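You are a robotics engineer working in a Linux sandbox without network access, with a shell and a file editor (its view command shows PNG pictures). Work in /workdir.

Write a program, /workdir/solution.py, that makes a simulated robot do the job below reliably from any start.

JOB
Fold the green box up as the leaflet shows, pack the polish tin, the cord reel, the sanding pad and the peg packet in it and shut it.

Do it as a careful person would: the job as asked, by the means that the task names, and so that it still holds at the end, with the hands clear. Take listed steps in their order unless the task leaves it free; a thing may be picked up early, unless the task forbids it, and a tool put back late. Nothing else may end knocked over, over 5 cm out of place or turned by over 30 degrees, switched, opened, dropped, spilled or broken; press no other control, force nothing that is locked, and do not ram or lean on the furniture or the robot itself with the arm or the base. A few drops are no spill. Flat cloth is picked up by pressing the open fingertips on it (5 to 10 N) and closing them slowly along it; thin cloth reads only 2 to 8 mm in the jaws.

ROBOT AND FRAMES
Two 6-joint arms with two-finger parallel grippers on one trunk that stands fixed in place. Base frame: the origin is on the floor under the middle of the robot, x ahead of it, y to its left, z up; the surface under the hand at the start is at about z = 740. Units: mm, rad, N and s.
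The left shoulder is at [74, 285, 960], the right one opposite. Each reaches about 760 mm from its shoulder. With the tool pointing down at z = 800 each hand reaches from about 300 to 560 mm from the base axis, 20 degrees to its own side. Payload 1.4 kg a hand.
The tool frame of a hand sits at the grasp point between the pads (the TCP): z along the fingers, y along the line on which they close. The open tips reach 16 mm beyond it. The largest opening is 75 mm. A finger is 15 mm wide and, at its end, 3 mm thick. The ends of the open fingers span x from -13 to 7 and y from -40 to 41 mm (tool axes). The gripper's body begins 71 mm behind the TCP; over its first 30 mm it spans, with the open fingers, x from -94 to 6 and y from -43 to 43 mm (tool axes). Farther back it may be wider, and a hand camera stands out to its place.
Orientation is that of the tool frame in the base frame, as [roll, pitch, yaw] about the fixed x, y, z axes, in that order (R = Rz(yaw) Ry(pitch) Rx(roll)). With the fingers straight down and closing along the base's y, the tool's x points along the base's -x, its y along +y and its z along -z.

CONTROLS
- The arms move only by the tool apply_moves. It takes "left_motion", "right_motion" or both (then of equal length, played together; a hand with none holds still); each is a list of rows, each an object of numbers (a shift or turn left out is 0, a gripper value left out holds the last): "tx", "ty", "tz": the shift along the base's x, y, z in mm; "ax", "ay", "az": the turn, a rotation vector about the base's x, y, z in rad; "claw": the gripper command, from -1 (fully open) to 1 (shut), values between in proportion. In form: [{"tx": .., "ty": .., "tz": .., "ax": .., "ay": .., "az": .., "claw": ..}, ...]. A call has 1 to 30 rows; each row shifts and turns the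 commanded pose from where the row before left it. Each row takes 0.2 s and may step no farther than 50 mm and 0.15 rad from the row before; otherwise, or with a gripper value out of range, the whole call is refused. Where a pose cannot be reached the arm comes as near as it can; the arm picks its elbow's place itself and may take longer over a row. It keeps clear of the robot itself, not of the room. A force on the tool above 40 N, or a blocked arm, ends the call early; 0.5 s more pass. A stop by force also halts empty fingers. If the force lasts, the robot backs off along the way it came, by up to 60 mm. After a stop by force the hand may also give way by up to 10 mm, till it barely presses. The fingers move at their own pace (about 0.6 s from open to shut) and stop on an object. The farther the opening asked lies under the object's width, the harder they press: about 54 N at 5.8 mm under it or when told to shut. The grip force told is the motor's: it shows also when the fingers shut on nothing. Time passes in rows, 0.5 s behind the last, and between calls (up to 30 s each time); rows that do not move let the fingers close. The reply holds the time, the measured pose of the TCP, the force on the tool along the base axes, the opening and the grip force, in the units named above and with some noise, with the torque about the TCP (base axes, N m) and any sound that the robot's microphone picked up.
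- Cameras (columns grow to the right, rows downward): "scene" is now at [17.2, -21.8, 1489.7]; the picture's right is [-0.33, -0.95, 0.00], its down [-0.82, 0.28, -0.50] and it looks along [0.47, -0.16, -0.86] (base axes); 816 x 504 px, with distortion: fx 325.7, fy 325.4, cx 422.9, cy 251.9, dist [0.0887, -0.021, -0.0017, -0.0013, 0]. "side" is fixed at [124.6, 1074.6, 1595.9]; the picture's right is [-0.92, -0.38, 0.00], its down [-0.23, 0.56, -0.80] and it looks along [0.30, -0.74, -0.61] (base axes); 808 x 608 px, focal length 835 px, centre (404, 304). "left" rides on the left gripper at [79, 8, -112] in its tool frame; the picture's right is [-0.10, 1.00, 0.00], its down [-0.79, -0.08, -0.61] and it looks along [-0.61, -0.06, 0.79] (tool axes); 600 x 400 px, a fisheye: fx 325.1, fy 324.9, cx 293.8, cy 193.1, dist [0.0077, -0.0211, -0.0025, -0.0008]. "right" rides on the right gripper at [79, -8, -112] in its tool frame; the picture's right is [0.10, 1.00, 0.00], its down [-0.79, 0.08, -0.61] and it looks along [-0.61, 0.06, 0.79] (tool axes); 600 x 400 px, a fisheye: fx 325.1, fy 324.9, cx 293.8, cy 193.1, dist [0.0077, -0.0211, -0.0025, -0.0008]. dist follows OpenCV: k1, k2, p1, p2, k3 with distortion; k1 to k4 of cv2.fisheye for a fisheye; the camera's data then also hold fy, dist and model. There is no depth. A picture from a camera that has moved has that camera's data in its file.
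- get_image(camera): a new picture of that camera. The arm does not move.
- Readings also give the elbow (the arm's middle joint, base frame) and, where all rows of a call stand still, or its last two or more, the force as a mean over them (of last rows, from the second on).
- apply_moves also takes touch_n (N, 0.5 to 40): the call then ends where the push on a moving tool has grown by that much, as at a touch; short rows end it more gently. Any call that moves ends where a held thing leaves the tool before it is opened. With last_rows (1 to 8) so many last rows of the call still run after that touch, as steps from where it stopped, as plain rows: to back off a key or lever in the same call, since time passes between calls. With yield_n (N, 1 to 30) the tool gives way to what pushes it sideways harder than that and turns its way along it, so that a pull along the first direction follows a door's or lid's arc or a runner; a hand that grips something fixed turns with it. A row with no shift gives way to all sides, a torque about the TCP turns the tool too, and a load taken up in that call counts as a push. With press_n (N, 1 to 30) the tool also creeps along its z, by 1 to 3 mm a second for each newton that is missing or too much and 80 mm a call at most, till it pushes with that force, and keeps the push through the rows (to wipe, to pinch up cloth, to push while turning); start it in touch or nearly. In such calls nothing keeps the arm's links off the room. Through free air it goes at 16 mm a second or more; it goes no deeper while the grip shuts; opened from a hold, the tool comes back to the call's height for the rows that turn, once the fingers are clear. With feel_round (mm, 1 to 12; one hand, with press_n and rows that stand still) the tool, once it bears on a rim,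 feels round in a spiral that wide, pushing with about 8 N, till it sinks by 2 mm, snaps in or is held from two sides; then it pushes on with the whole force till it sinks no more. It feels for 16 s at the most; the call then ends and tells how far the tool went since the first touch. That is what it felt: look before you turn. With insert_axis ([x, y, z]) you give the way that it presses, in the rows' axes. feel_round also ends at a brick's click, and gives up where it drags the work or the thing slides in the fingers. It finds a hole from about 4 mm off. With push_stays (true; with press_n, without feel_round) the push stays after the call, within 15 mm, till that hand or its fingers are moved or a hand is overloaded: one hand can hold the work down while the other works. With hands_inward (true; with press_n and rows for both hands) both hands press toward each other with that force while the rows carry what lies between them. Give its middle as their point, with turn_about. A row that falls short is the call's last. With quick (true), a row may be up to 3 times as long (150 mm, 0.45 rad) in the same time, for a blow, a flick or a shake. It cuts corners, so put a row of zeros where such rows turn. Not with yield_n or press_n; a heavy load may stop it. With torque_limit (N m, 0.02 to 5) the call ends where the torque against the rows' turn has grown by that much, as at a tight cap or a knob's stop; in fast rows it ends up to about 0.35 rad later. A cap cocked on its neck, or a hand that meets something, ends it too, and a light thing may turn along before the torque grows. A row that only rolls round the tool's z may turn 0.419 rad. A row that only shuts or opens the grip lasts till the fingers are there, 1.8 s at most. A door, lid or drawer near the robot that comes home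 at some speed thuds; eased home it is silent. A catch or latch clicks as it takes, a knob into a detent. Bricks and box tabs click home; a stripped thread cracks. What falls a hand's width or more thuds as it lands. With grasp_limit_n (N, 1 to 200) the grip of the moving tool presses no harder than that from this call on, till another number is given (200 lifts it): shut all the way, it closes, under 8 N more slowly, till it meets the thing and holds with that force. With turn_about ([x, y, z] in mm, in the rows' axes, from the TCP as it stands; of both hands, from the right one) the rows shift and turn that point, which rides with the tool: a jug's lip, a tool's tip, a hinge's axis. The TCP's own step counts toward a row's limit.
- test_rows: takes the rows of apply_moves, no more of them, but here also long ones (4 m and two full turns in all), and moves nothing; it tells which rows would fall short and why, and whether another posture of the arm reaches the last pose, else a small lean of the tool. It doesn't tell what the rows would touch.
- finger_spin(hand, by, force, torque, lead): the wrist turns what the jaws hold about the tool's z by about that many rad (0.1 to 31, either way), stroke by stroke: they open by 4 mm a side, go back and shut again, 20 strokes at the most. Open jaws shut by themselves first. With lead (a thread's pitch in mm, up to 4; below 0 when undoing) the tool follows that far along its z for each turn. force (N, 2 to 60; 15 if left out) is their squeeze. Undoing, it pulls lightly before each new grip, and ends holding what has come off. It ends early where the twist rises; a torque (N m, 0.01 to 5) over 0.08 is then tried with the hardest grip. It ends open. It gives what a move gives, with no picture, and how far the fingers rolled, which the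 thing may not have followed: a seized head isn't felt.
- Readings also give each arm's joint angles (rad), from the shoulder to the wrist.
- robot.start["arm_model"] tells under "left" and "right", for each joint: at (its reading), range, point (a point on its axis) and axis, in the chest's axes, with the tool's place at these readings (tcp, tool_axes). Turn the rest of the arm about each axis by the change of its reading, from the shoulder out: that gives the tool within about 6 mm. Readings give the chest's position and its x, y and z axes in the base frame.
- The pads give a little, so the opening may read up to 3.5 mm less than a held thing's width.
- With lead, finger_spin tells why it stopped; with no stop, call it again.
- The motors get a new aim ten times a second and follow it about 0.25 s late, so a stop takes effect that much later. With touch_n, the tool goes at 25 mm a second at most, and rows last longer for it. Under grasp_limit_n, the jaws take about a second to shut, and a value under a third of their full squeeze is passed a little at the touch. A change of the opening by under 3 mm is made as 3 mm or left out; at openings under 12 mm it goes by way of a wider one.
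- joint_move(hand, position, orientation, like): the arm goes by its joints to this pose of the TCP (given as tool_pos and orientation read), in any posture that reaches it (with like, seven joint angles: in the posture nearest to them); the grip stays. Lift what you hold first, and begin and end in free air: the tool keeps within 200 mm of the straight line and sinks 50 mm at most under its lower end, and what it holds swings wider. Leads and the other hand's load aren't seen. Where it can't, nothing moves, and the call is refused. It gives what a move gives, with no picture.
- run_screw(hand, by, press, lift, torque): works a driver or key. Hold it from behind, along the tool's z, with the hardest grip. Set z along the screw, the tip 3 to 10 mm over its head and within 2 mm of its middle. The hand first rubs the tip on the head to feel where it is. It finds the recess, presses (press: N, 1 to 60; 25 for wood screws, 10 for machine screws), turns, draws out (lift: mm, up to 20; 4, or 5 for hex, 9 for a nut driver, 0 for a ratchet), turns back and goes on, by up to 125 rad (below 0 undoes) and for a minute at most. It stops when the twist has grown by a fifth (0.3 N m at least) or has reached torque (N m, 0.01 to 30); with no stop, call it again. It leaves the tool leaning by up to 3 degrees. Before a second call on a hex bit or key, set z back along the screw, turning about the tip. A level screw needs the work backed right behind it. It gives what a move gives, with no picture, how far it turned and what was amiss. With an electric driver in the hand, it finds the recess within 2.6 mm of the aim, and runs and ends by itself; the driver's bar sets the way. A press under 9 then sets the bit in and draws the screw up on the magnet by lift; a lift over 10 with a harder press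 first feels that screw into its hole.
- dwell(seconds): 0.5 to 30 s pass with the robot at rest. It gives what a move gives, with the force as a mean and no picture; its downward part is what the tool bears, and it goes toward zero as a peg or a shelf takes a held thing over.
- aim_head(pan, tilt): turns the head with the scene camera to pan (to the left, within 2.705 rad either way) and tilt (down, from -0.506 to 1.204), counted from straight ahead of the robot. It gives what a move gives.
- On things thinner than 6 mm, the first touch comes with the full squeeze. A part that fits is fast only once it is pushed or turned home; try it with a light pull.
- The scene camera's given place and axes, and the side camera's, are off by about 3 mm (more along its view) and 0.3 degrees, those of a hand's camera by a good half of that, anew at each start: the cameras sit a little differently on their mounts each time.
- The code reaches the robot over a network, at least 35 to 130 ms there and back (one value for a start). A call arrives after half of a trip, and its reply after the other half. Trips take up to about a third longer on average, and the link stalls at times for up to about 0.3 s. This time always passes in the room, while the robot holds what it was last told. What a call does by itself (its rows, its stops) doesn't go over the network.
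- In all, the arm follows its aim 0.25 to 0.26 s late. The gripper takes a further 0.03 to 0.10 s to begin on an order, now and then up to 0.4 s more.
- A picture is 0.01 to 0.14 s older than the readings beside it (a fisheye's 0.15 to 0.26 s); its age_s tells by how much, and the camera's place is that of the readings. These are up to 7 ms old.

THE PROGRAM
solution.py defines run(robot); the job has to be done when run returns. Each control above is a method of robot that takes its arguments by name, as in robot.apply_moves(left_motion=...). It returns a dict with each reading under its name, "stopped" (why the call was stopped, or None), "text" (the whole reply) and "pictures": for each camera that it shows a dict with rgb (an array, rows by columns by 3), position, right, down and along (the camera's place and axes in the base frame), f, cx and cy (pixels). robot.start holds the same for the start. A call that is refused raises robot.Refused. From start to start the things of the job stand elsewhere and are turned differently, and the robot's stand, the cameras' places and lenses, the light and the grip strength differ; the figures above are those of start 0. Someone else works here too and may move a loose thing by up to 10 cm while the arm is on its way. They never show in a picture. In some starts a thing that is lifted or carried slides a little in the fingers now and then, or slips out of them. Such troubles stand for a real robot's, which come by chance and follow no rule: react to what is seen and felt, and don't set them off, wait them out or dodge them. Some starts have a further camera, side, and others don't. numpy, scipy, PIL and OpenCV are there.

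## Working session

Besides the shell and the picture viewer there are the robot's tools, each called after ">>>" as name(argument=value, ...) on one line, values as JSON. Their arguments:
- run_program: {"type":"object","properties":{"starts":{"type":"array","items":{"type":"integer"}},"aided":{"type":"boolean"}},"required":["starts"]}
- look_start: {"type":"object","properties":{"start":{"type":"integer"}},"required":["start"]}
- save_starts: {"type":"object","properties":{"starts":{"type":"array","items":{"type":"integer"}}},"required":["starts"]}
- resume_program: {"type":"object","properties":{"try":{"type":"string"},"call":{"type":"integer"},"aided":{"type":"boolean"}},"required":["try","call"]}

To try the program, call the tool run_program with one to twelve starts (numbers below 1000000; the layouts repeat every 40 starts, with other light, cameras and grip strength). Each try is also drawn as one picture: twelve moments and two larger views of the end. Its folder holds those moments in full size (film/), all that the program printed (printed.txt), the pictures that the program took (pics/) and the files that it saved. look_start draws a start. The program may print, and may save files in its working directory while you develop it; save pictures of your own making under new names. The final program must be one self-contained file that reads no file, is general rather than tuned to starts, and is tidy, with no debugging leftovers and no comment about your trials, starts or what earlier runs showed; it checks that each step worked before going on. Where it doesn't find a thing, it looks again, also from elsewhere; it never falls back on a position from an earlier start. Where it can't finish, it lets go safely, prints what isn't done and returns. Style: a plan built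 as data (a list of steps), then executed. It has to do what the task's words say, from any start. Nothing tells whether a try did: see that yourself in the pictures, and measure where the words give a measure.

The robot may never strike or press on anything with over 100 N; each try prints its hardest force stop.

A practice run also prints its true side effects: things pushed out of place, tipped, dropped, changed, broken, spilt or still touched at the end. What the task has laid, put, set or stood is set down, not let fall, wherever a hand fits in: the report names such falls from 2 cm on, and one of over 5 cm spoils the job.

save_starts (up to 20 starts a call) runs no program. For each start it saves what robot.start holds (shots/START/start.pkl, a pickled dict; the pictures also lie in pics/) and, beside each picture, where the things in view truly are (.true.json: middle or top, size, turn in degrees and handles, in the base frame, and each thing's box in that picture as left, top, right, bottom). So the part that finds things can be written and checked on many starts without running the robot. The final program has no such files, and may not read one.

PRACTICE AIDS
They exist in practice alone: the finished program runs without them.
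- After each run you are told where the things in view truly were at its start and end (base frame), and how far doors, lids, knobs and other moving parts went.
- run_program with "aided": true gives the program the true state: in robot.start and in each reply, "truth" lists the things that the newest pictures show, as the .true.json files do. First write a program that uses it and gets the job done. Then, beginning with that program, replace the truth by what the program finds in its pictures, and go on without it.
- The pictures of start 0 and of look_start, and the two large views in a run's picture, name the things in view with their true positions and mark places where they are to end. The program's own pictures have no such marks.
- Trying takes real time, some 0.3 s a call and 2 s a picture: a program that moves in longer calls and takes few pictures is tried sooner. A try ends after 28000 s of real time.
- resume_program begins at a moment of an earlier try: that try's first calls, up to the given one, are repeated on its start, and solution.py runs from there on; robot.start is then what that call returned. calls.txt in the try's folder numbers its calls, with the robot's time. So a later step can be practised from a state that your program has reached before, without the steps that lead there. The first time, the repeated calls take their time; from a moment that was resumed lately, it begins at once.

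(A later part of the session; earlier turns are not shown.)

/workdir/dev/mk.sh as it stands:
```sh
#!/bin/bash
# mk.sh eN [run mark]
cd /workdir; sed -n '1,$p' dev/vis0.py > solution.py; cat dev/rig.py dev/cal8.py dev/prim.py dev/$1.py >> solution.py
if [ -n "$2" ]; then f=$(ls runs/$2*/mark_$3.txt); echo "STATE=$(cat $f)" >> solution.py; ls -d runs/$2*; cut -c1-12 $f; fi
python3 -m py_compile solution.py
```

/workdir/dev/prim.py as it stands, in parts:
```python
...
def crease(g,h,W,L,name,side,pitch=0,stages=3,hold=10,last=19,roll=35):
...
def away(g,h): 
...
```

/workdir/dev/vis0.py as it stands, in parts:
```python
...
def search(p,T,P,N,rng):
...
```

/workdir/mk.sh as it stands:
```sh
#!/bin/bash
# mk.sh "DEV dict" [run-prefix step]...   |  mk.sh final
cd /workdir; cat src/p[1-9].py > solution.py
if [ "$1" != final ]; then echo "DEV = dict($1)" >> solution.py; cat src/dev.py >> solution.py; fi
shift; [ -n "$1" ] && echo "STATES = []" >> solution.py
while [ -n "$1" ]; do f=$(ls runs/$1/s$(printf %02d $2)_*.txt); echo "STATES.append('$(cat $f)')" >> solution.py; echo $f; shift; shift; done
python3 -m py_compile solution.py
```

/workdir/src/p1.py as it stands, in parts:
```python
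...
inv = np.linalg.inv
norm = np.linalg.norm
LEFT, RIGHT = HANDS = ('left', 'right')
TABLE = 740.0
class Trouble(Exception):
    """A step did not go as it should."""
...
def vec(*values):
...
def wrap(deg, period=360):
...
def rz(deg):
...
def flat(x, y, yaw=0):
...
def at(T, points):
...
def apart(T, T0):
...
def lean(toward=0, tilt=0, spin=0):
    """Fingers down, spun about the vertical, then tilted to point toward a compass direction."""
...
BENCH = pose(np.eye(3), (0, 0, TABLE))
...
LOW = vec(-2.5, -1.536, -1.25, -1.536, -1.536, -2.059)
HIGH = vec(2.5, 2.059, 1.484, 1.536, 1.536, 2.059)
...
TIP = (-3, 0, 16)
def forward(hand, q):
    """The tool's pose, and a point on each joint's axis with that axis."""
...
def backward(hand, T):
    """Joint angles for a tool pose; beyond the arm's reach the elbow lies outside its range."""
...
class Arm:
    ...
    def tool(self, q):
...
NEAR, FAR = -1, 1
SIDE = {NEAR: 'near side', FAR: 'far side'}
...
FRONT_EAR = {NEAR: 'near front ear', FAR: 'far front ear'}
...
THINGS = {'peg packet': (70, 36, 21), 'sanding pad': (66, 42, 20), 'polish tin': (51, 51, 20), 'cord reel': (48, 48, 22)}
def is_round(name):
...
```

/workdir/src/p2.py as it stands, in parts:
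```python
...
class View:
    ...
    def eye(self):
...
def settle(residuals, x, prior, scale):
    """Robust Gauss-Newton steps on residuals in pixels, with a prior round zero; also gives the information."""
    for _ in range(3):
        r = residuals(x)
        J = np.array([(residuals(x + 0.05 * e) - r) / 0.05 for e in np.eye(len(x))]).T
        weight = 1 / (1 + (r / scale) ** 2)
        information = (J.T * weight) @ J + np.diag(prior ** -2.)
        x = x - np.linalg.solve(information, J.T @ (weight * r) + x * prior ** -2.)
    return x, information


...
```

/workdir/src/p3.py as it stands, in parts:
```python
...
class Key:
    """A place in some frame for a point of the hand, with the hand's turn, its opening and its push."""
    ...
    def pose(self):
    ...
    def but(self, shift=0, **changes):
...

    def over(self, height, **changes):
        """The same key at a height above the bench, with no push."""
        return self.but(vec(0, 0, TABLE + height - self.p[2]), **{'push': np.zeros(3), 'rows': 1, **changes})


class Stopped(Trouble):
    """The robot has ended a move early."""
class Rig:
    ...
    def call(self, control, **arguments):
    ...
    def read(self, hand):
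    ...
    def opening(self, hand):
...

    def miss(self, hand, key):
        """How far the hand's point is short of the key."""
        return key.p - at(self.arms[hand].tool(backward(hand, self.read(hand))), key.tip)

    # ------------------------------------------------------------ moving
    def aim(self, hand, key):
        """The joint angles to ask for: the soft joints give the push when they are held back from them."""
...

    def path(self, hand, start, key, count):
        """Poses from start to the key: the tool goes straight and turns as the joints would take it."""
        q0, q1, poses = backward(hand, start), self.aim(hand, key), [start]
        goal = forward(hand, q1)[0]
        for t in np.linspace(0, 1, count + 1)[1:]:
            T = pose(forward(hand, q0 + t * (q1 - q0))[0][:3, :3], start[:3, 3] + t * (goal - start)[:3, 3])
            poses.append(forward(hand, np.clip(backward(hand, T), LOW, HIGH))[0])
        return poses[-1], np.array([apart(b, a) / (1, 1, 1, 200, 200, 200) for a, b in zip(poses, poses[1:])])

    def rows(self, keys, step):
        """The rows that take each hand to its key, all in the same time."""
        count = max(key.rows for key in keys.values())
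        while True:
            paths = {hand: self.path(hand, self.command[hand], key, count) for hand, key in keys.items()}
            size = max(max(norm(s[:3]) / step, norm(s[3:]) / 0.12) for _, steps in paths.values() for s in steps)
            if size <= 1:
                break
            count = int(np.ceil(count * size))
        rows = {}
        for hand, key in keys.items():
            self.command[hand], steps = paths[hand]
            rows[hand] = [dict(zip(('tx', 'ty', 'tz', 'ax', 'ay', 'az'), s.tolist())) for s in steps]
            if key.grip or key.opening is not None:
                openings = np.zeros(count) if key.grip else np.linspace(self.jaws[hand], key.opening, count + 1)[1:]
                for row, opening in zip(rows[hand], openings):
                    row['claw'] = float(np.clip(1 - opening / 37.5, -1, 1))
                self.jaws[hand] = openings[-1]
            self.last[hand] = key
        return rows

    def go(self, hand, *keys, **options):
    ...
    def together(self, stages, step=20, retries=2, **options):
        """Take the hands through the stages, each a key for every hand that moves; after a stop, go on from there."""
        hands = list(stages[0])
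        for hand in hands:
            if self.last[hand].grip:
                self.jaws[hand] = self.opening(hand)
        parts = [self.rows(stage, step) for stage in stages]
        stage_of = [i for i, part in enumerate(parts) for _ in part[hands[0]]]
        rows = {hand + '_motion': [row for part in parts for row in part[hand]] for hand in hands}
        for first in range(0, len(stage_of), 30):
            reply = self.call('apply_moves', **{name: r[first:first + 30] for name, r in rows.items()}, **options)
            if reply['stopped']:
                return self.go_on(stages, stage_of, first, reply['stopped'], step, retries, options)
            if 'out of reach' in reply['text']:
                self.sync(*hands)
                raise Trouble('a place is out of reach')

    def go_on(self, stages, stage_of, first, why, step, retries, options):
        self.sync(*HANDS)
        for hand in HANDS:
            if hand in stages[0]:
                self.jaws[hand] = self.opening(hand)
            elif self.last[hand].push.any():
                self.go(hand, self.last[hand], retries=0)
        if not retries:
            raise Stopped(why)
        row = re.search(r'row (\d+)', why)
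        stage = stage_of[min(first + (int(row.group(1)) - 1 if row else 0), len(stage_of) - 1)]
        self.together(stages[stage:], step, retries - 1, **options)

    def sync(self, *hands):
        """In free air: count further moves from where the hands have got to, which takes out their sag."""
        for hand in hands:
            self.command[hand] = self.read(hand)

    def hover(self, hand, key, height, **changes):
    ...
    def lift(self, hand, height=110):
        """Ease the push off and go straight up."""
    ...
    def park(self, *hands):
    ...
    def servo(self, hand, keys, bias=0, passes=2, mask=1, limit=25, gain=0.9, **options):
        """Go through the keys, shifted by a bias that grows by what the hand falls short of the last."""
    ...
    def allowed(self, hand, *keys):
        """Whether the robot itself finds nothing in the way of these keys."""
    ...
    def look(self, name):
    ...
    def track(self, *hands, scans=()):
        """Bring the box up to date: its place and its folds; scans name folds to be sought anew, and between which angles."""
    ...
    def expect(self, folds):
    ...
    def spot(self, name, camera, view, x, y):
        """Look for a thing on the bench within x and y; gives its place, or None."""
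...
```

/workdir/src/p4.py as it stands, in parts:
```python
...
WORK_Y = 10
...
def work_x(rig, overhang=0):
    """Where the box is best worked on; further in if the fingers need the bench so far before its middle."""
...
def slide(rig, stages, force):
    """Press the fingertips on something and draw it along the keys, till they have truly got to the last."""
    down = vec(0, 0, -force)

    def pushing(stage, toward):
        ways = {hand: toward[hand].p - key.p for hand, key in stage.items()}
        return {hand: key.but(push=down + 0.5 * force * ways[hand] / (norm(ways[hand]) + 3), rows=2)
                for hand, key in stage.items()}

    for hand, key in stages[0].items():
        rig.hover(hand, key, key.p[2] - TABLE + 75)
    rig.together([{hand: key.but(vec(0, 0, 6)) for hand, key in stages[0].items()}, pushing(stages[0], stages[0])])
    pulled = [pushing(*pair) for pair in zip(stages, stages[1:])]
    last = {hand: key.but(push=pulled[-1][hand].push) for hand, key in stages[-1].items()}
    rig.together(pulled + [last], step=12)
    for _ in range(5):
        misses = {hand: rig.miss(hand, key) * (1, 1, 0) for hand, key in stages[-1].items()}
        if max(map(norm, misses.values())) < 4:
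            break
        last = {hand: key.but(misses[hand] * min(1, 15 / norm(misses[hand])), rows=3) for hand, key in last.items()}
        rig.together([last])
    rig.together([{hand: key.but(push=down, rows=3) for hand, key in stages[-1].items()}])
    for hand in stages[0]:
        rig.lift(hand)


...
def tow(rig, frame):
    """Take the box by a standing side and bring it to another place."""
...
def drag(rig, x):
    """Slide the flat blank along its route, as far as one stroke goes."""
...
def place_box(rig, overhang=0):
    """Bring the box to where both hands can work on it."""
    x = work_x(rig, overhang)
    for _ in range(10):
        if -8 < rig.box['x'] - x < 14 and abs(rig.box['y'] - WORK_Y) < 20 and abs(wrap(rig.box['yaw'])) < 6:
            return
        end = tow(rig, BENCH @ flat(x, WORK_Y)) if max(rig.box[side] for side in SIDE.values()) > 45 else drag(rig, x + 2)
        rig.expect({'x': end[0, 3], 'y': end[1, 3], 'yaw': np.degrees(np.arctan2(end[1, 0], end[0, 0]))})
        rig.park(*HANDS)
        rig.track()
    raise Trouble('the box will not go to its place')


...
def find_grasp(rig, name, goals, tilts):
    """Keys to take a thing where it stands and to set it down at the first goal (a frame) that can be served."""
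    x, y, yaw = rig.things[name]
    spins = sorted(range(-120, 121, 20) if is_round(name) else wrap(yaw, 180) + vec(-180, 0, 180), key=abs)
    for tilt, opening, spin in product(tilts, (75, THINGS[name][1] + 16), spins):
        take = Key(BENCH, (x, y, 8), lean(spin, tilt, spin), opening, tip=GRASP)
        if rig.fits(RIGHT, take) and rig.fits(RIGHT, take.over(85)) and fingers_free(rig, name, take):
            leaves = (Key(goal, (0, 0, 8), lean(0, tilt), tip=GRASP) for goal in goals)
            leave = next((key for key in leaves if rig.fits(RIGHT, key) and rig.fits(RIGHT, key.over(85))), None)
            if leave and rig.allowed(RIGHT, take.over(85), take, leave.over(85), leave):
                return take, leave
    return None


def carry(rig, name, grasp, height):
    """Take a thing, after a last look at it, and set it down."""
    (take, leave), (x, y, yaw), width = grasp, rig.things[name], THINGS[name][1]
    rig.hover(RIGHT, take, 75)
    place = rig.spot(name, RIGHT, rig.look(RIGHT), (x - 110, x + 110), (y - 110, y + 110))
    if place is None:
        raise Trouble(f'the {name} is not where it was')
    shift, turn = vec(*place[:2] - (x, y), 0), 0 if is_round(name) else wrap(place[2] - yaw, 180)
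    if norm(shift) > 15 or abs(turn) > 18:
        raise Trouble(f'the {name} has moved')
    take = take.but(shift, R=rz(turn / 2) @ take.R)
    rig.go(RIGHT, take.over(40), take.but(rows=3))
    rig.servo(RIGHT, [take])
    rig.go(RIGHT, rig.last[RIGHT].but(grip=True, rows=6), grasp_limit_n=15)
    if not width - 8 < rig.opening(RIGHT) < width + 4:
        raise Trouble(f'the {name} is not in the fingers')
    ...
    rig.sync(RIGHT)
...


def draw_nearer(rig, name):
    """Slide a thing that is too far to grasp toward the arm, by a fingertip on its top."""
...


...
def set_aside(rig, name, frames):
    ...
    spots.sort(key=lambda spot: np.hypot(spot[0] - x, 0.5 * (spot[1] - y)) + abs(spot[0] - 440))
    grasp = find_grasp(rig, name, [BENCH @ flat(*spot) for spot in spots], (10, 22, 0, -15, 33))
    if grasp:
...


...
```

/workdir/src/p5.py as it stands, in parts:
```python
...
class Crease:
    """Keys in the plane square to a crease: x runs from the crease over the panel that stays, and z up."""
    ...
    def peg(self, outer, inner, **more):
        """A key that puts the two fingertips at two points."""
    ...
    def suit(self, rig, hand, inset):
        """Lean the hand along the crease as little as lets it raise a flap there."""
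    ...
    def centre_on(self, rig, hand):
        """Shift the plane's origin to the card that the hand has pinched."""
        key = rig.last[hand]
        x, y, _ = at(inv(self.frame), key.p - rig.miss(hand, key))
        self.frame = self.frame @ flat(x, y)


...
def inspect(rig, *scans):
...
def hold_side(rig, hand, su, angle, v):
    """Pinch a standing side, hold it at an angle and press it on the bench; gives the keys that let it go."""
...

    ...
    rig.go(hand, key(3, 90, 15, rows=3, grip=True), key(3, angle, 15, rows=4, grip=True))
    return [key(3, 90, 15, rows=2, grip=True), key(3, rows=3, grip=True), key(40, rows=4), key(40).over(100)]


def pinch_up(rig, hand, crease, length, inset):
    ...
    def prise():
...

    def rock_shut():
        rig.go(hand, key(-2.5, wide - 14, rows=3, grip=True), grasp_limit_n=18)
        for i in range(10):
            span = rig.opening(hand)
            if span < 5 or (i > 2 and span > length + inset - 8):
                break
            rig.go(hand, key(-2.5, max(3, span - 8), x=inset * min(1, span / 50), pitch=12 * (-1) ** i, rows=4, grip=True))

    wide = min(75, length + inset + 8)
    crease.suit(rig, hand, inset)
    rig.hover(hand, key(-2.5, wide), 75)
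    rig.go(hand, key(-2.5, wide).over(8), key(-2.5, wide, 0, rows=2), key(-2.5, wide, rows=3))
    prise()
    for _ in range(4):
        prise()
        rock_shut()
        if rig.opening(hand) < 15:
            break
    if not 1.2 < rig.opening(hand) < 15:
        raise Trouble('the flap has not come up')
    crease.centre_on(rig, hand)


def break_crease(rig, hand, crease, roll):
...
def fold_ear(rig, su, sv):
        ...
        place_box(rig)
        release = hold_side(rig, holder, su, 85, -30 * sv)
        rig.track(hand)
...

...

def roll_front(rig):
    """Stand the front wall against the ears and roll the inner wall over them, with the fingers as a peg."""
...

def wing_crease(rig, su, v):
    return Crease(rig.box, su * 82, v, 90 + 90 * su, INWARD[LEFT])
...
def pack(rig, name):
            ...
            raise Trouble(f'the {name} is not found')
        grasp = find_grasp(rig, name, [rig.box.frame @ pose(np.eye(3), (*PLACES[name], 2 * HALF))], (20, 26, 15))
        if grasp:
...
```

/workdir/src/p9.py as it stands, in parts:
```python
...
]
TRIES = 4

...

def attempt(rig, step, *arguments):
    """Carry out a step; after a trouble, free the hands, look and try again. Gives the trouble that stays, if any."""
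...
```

```bash
cd /workdir; cat > tmp/ed.py <<'E'
def sub(f, a, b, n=1):
    p=f'/workdir/src/{f}.py'; s=open(p).read()
    assert s.count(a)>=1, ('missing', f, a[:60])
    assert n==0 or s.count(a)==n, ('count', s.count(a), a[:60])
    open(p,'w').write(s.replace(a,b))
def between(f, a, b, new):
    p=f'/workdir/src/{f}.py'; s=open(p).read()
    i=s.index(a); j=s.index(b,i+1) if b else len(s)
    open(p,'w').write(s[:i]+new+s[j:])
E
python3 - <<'E'
exec(open('tmp/ed.py').read())
# --- rig
between('p3','    def path(','    def rows(','''    def path(self, hand, start, key, count):
        """Poses from start to the key: the tool turns as the joints would take it, and goes round the trunk on long ways."""
        q0, q1, poses = backward(hand, start), self.aim(hand, key), [start]
        a, b = start[:3, 3], forward(hand, q1)[0][:3, 3]
        for t in np.linspace(0, 1, count + 1)[1:]:
            p = a + t * (b - a)
            if norm(b - a) > 200:
                p[:2] *= max(1, min(380, norm(a[:2]) + t * (norm(b[:2]) - norm(a[:2]))) / norm(p[:2]))
            T = pose(forward(hand, q0 + t * (q1 - q0))[0][:3, :3], p)
            poses.append(forward(hand, np.clip(backward(hand, T), LOW, HIGH))[0])
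        return poses[-1], np.array([apart(b, a) / (1, 1, 1, 200, 200, 200) for a, b in zip(poses, poses[1:])])

''')
between('p3',"        for first in range(0, len(stage_of), 30):","    def sync(",'''        for first in range(0, len(stage_of), 30):
            reply = self.call('apply_moves', **{name: r[first:first + 30] for name, r in rows.items()}, **options)
            short = re.search(r'out of reach.*', reply['text'])
            if reply['stopped'] or short:
                row = re.search(r'row (\\d+)', reply['stopped'] or short.group())
                stage = stage_of[min(first + (int(row.group(1)) - 1 if row else 0), len(stage_of) - 1)]
                return self.go_on(stages[stage:], reply['stopped'], step, retries, options)

    def go_on(self, stages, stop, step, retries, options):
        """After a stop, try the rest again; a place that is just out of reach is passed over."""
        self.sync(*(HANDS if stop else stages[0]))
        for hand in HANDS:
            if hand in stages[0]:
                self.jaws[hand] = self.opening(hand)
            elif stop and self.last[hand].push.any():
                self.go(hand, self.last[hand], retries=0)
        if stop and not retries:
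            raise Stopped(stop)
        if not stop and max(norm(self.miss(hand, key)) for hand, key in stages[0].items()) > 12:
            raise Trouble('a place is out of reach')
        if stop or stages[1:]:
            self.together(stages if stop else stages[1:], step, retries - bool(stop), **options)

''')
sub('p3','''    def over(self, height, **changes):''','''    def back(self, length):
        """The key drawn back along the fingers, with no push."""
        return self.but(-length * self.R[:, 2], push=np.zeros(3), rows=1)

    def over(self, height, **changes):''')
# --- slide
sub('p4','''    """Press the fingertips on something and draw it along the keys, till they have truly got to the last."""
    down = vec(0, 0, -force)
''','''    """Press the fingertips on something and draw it along the keys, and further by what they will slip."""
    def beyond(hand):
        steps = np.diff([stage[hand].p for stage in stages], axis=0)
        way = steps[-2:].sum(0)
        return stages[-1][hand].but(way / (norm(way) + 2) * min(7 + 0.15 * norm(steps, axis=1).sum(), 25))

    down, stages = vec(0, 0, -force), stages + [{hand: beyond(hand) for hand in stages[0]}]
''')
sub('p4','''    for _ in range(5):
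        misses''','''    for _ in range(3):
        misses''')
sub('p4','''    x = work_x(rig, overhang)
    for _ in range(10):
        if -8 < rig.box['x'] - x < 14 and abs(rig.box['y'] - WORK_Y) < 20 and abs(wrap(rig.box['yaw'])) < 6:
            return
        end = tow(rig, BENCH @ flat(x, WORK_Y)) if max(rig.box[side] for side in SIDE.values()) > 45 else drag(rig, x + 2)
''','''    x, lying = work_x(rig, overhang), max(rig.box[side] for side in SIDE.values()) < 45
    for _ in range(10):
        if -8 < rig.box['x'] - x < 14 + 14 * lying and abs(rig.box['y'] - WORK_Y) < 20 + 8 * lying and abs(wrap(rig.box['yaw'])) < 7:
            return
        end = drag(rig, x + 6) if lying else tow(rig, BENCH @ flat(x, WORK_Y))
''')
# --- carry
sub('p4',"rig.allowed(RIGHT, take.over(85), take, leave.over(85), leave)","rig.allowed(RIGHT, take.over(85), take.but(vec(-12, 0, 0)), take.over(85), leave.over(85), leave)")
between('p4','def carry(','def draw_nearer(','''def close_in(rig, name, goals, tilts):
    """Bring the open hand down over a thing, following it with the hand's camera; gives the grasp, if there is one."""
    grasp, height = find_grasp(rig, name, goals, tilts), 75
    for _ in range(6):
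        if not grasp:
            return None
        (take, leave), (x, y, yaw) = grasp, rig.things[name]
        rig.hover(RIGHT, take, height)
        place = rig.spot(name, RIGHT, rig.look(RIGHT), (x - 130, x + 130), (y - 130, y + 130))
        if place is None:
            break
        shift, turn = vec(*place[:2] - (x, y), 0), 0 if is_round(name) else wrap(place[2] - yaw, 180)
        rig.things[name] = vec(*place[:2], yaw + turn)
        if norm(shift) > 15 or abs(turn) > 18:
            rig.lift(RIGHT, 75)
            grasp, height = find_grasp(rig, name, goals, tilts), 75
        elif height > 42:
            grasp, height = (take.but(shift, R=rz(turn) @ take.R), leave), 42
        else:
            return take.but(shift), leave
    raise Trouble(f'the {name} is not where it was')


def carry(rig, name, grasp, height):
    """Take the thing that lies under the hand and set it down."""
    (take, leave), width = grasp, THINGS[name][1]
    rig.servo(RIGHT, [take.but(rows=3)])
    rig.go(RIGHT, rig.last[RIGHT].but(grip=True, rows=6), grasp_limit_n=15)
    if not width - 8 < rig.opening(RIGHT) < width + 4:
        raise Trouble(f'the {name} is not in the fingers')
    leave = leave.but(grip=True)
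    rig.go(RIGHT, take.over(height, grip=True), leave.over(height), retries=0)
    rig.sync(RIGHT)
    rig.go(RIGHT, leave.but(vec(0, 0, 10)), leave.but(push=vec(0, 0, -1.5), rows=3), retries=0)
    rig.go(RIGHT, leave.but(grip=False, opening=rig.opening(RIGHT) + 11, rows=4), leave.over(110, grip=False))


''')
sub('p4',"grasp = find_grasp(rig, name, [BENCH @ flat(*spot)","grasp = close_in(rig, name, [BENCH @ flat(*spot)")
sub('p5',"grasp = find_grasp(rig, name, [rig.box.frame","grasp = close_in(rig, name, [rig.box.frame")
# --- pinch_up
between('p5',"    def rock_shut():","    if not 1.2 < rig.opening(hand) < 15:",'''    def rock_shut():
        rig.go(hand, key(-2.5, wide - 14, rows=3, grip=True), grasp_limit_n=18)
        for i in range(10):
            span = rig.opening(hand)
            if span < 5 or (i > 2 and span > length + inset - 8) or (span > 35 and crept() > 13):
                break
            rig.go(hand, key(-2.5, max(3, span - 8), x=inset * min(1, span / 50), pitch=12 * (-1) ** i, rows=4, grip=True))

    def crept():
        return rig.miss(hand, rig.last[hand]) @ crease.frame[:3, 0]

    wide = min(75, length + inset + 8)
    crease.suit(rig, hand, inset)
    rig.hover(hand, key(-2.5, wide), 75)
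    rig.go(hand, key(-2.5, wide).over(8), key(-2.5, wide, 0, rows=2), key(-2.5, wide, rows=3))
    prise()
    for _ in range(5):
        prise()
        rock_shut()
        if rig.opening(hand) < 15:
            break
        rig.go(hand, key(-2.5, wide, rows=3), key(-2.5, wide, 0, rows=3), key(-2.5, wide).over(6), key(-2.5, wide, rows=4))
''')
sub('p5',"key(40, rows=4), key(40).over(100)]","key(40, rows=4), key(40).back(120)]")
sub('p5',"release = hold_side(rig, holder, su, 85, -30 * sv)","release = hold_side(rig, holder, su, 85, -55 if sv > 0 else 35)")
# --- lock
between('p5','def roll_front(','def wing_crease(','''def front_crease(rig):
    return Crease(rig.box, min(0, 345 - rig.box['x']), -86.5, 90, 0)


def roll_front(rig):
    """Stand the front wall against the ears and roll the inner wall over them, with the fingers as a peg."""
    release = hold_side(rig, LEFT, NEAR, 90, 35)
    rig.track(RIGHT)
    front = front_crease(rig)
    across = np.eye(3) - np.outer(front.frame[:3, 0], front.frame[:3, 0])
    rig.hover(RIGHT, front.key((-95, 20), 55, 46, -1), 100)
    rig.go(RIGHT, front.key((-85, 20), 55, 46, -1), front.key((-45, 24), 55, 46, -1))
    bias = rig.servo(RIGHT, [front.key((-1, 30), 55, 46, -1, (5, 0))], mask=across, step=8)
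    for height, inner, push, pitch in ((30, (30, 56), (5, -3), 5), (28, (32, 42), (4, -4), 12),
                                       (24, (28, 30), (3, -4), 20), (22, (19, 22), (2, -4), 28)):
        bias = rig.servo(RIGHT, [front.peg((-1, height), inner, push=push, pitch=pitch)], bias, mask=across, limit=10, step=8)
    rig.go(RIGHT, front.key((-1, 20), 0, 9, -1, (0, -8), 28, rows=5, grip=True), grasp_limit_n=20)
    rig.go(LEFT, *release)
    rig.expect({'front wall': 91, 'wall top': 57, 'inner wall': 122, FRONT_EAR[NEAR]: 90, FRONT_EAR[FAR]: 90})
    if not 6 < rig.opening(RIGHT) < 24:
        raise Trouble('the inner wall has not rolled over')


def lock_front(rig):
    """With a fingertip on the floor as a stop for the inner wall, press on the wall's top till the tabs click."""
    def stop(v, z, push=(0, 0, 0), **more):
        return Key(frame, (20, v + 86.5, z), lean(-90, 42), 0, push, **more)

    def press(z, force=0, rows=4):
        return front.key((3, z), 10, 0, push=(0.1 * force, -force), rows=rows)

    roll_front(rig)
    rig.track()
    front, heard = front_crease(rig), len(rig.sounds)
    frame = front.frame @ flat(0, 0, -90)
    rig.go(LEFT, stop(110, 120), stop(40, 90), stop(-55, 20), step=30)
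    rig.sync(LEFT)
    rig.go(LEFT, stop(-65, 10), stop(-73, 10, (0, -2.5, 0), rows=4), stop(-73, 6, (0, -2.5, -4), rows=3), stop(-73, 6, (0, -2, -15), rows=3))
    rig.last[RIGHT] = rig.last[RIGHT].but(tip=vec(*TIP), shift=rig.last[RIGHT].R @ (TIP - rig.last[RIGHT].tip))
    front.centre_on(rig, RIGHT)
    rig.go(RIGHT, *[front.key((0, z), 0, 28, pitch=28, tip=TIP, rows=rows) for z, rows in ((20, 4), (70, 1))])
    rig.go(RIGHT, press(70, rows=5))
    rig.sync(RIGHT)
    rig.servo(RIGHT, [press(60, rows=3)])
    for z, force in ((54, 5), (53, 12), (52, 20), (51, 28), (50, 34)):
        if force < 30 or len(rig.sounds) < heard + 2:
            rig.go(RIGHT, press(z, force))
    rig.go(RIGHT, press(54, rows=5), front.key((-25, 110), 10, 0))
    rig.go(LEFT, stop(-72, 7, rows=3), stop(-40, 40), stop(0, 100))
    rig.expect({'front wall': 90, 'wall top': 90, 'inner wall': 90})
    inspect(rig, ('front wall', 30, 95))
    if len(rig.sounds) < heard + 2 or rig.box['front wall'] < 80:
        raise Trouble('the tabs have not clicked')


''')
sub('p5',"""    rig.last[RIGHT] = rig.last[RIGHT].but(tip=vec(*TIP), shift=rig.last[RIGHT].R @ (TIP - rig.last[RIGHT].tip))
""","")
sub('p5',"""        key = rig.last[hand]
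        x, y, _ = at(inv(self.frame), key.p - rig.miss(hand, key))
""","""        x, y, _ = at(inv(self.frame) @ rig.tool(hand), TIP)
""")
sub('p3','''    def miss(self, hand, key):
        """How far the hand's point is short of the key."""
        return key.p - at(self.arms[hand].tool(backward(hand, self.read(hand))), key.tip)
''','''    def tool(self, hand):
        return self.arms[hand].tool(backward(hand, self.read(hand)))

    def miss(self, hand, key):
        """How far the hand's point is short of the key."""
        return key.p - at(self.tool(hand), key.tip)
''')
between('p9','TRIES = 4','def attempt(','''TRIES = 5


def let_go(rig):
    """Set down or open whatever the hands hold, gently, and take them away."""
    for hand in HANDS:
        key = rig.last[hand]
        rig.last[hand] = key = key.but(-rig.miss(hand, key), R=rig.tool(hand)[:3, :3], push=np.zeros(3), opening=None, rows=4)
        with suppress(Trouble):
            if key.grip and rig.opening(hand) > 25:
                rig.go(hand, key.over(8), touch_n=6, retries=0)
    for hand in HANDS:
        key = rig.last[hand].but(-rig.miss(hand, rig.last[hand]), grip=False, rows=4)
        with suppress(Trouble):
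            rig.go(hand, key.but(opening=min(rig.opening(hand) + 14 * rig.last[hand].grip, 75)))
            if key.p[2] < TABLE + 70:
                rig.go(hand, key.back(70))
    for hand in HANDS * 2:
        with suppress(Trouble):
            rig.park(hand)


''')
E
sed -n '/def park/,/def servo/p' src/p3.py
```

```text
    def park(self, *hands):
        for hand in hands:
            self.lift(hand)
            key = Key(BENCH, (280, 1.4 * SHOULDER[hand][1], 170), lean(0, 10), 75)
            if norm(key.p - self.last[hand].p) > 1:
                self.go(hand, key, step=45)

    def servo(self, hand, keys, bias=0, passes=2, mask=1, limit=25, gain=0.9, **options):
```

```bash
cd /workdir; python3 - <<'E'
exec(open('tmp/ed.py').read())
between('p3',"    def go_on(","    def sync(",'''    def go_on(self, stages, stop, step, retries, options):
        """After a stop, try the rest again; a place that is just out of reach is passed over."""
        short = max(norm(self.miss(hand, key)) for hand, key in stages[0].items())
        self.sync(*(HANDS if stop else stages[0]))
        for hand in HANDS:
            if hand in stages[0]:
                self.jaws[hand], self.last[hand] = self.opening(hand), self.here(hand, stages[0][hand])
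            elif stop and self.last[hand].push.any():
                self.go(hand, self.last[hand], retries=0)
        if stop and not retries:
            raise Stopped(stop)
        if not stop and short > 12:
            raise Trouble('a place is out of reach')
        if stop or stages[1:]:
            self.together(stages if stop else stages[1:], step, retries - bool(stop), **options)

    def here(self, hand, key):
        """The key, moved to where the hand has got to."""
        return key.but(-self.miss(hand, key), R=self.tool(hand)[:3, :3], push=np.zeros(3), opening=None, rows=4)

''')
between('p9','def let_go(','def attempt(','''def let_go(rig):
    """Set down or open whatever the hands hold, gently, and take them away."""
    for hand in HANDS:
        key = rig.here(hand, rig.last[hand])
        with suppress(Trouble):
            if key.grip and rig.opening(hand) > 25:
                rig.go(hand, key.over(8), touch_n=6, retries=0)
                key = rig.here(hand, key)
        with suppress(Trouble):
            key = key.but(grip=False, opening=min(rig.opening(hand) + 14 * key.grip, 75))
            rig.go(hand, key, key.back(max(0, TABLE + 75 - key.p[2])))
    for hand in HANDS * 2:
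        with suppress(Trouble):
            rig.park(hand)


''')
E
./mk.sh "save=1,cheat=1,tries=3,peek=('roll','shut'),split=1,holder=1"; timeout 500 python3 tmp/fake.py 2>&1 | tail -8
```

```text
(360, 30, -4) time 650
(399, 30, 4) time 651
     ('set the far side upright', 'r') -3.3 joint 2 [ 68. -28.  32.]
(399, -10, -4) time 650
     ('raise the far side', 'l') -4.6 joint 2 [66. 40. 75.]
(421, 10, 0) time 652
     ('raise the far side', 'l') -4.6 joint 2 [66. 40. 75.]
     ('set the far side upright', 'r') -3.3 joint 2 [ 68. -28.  32.]
```

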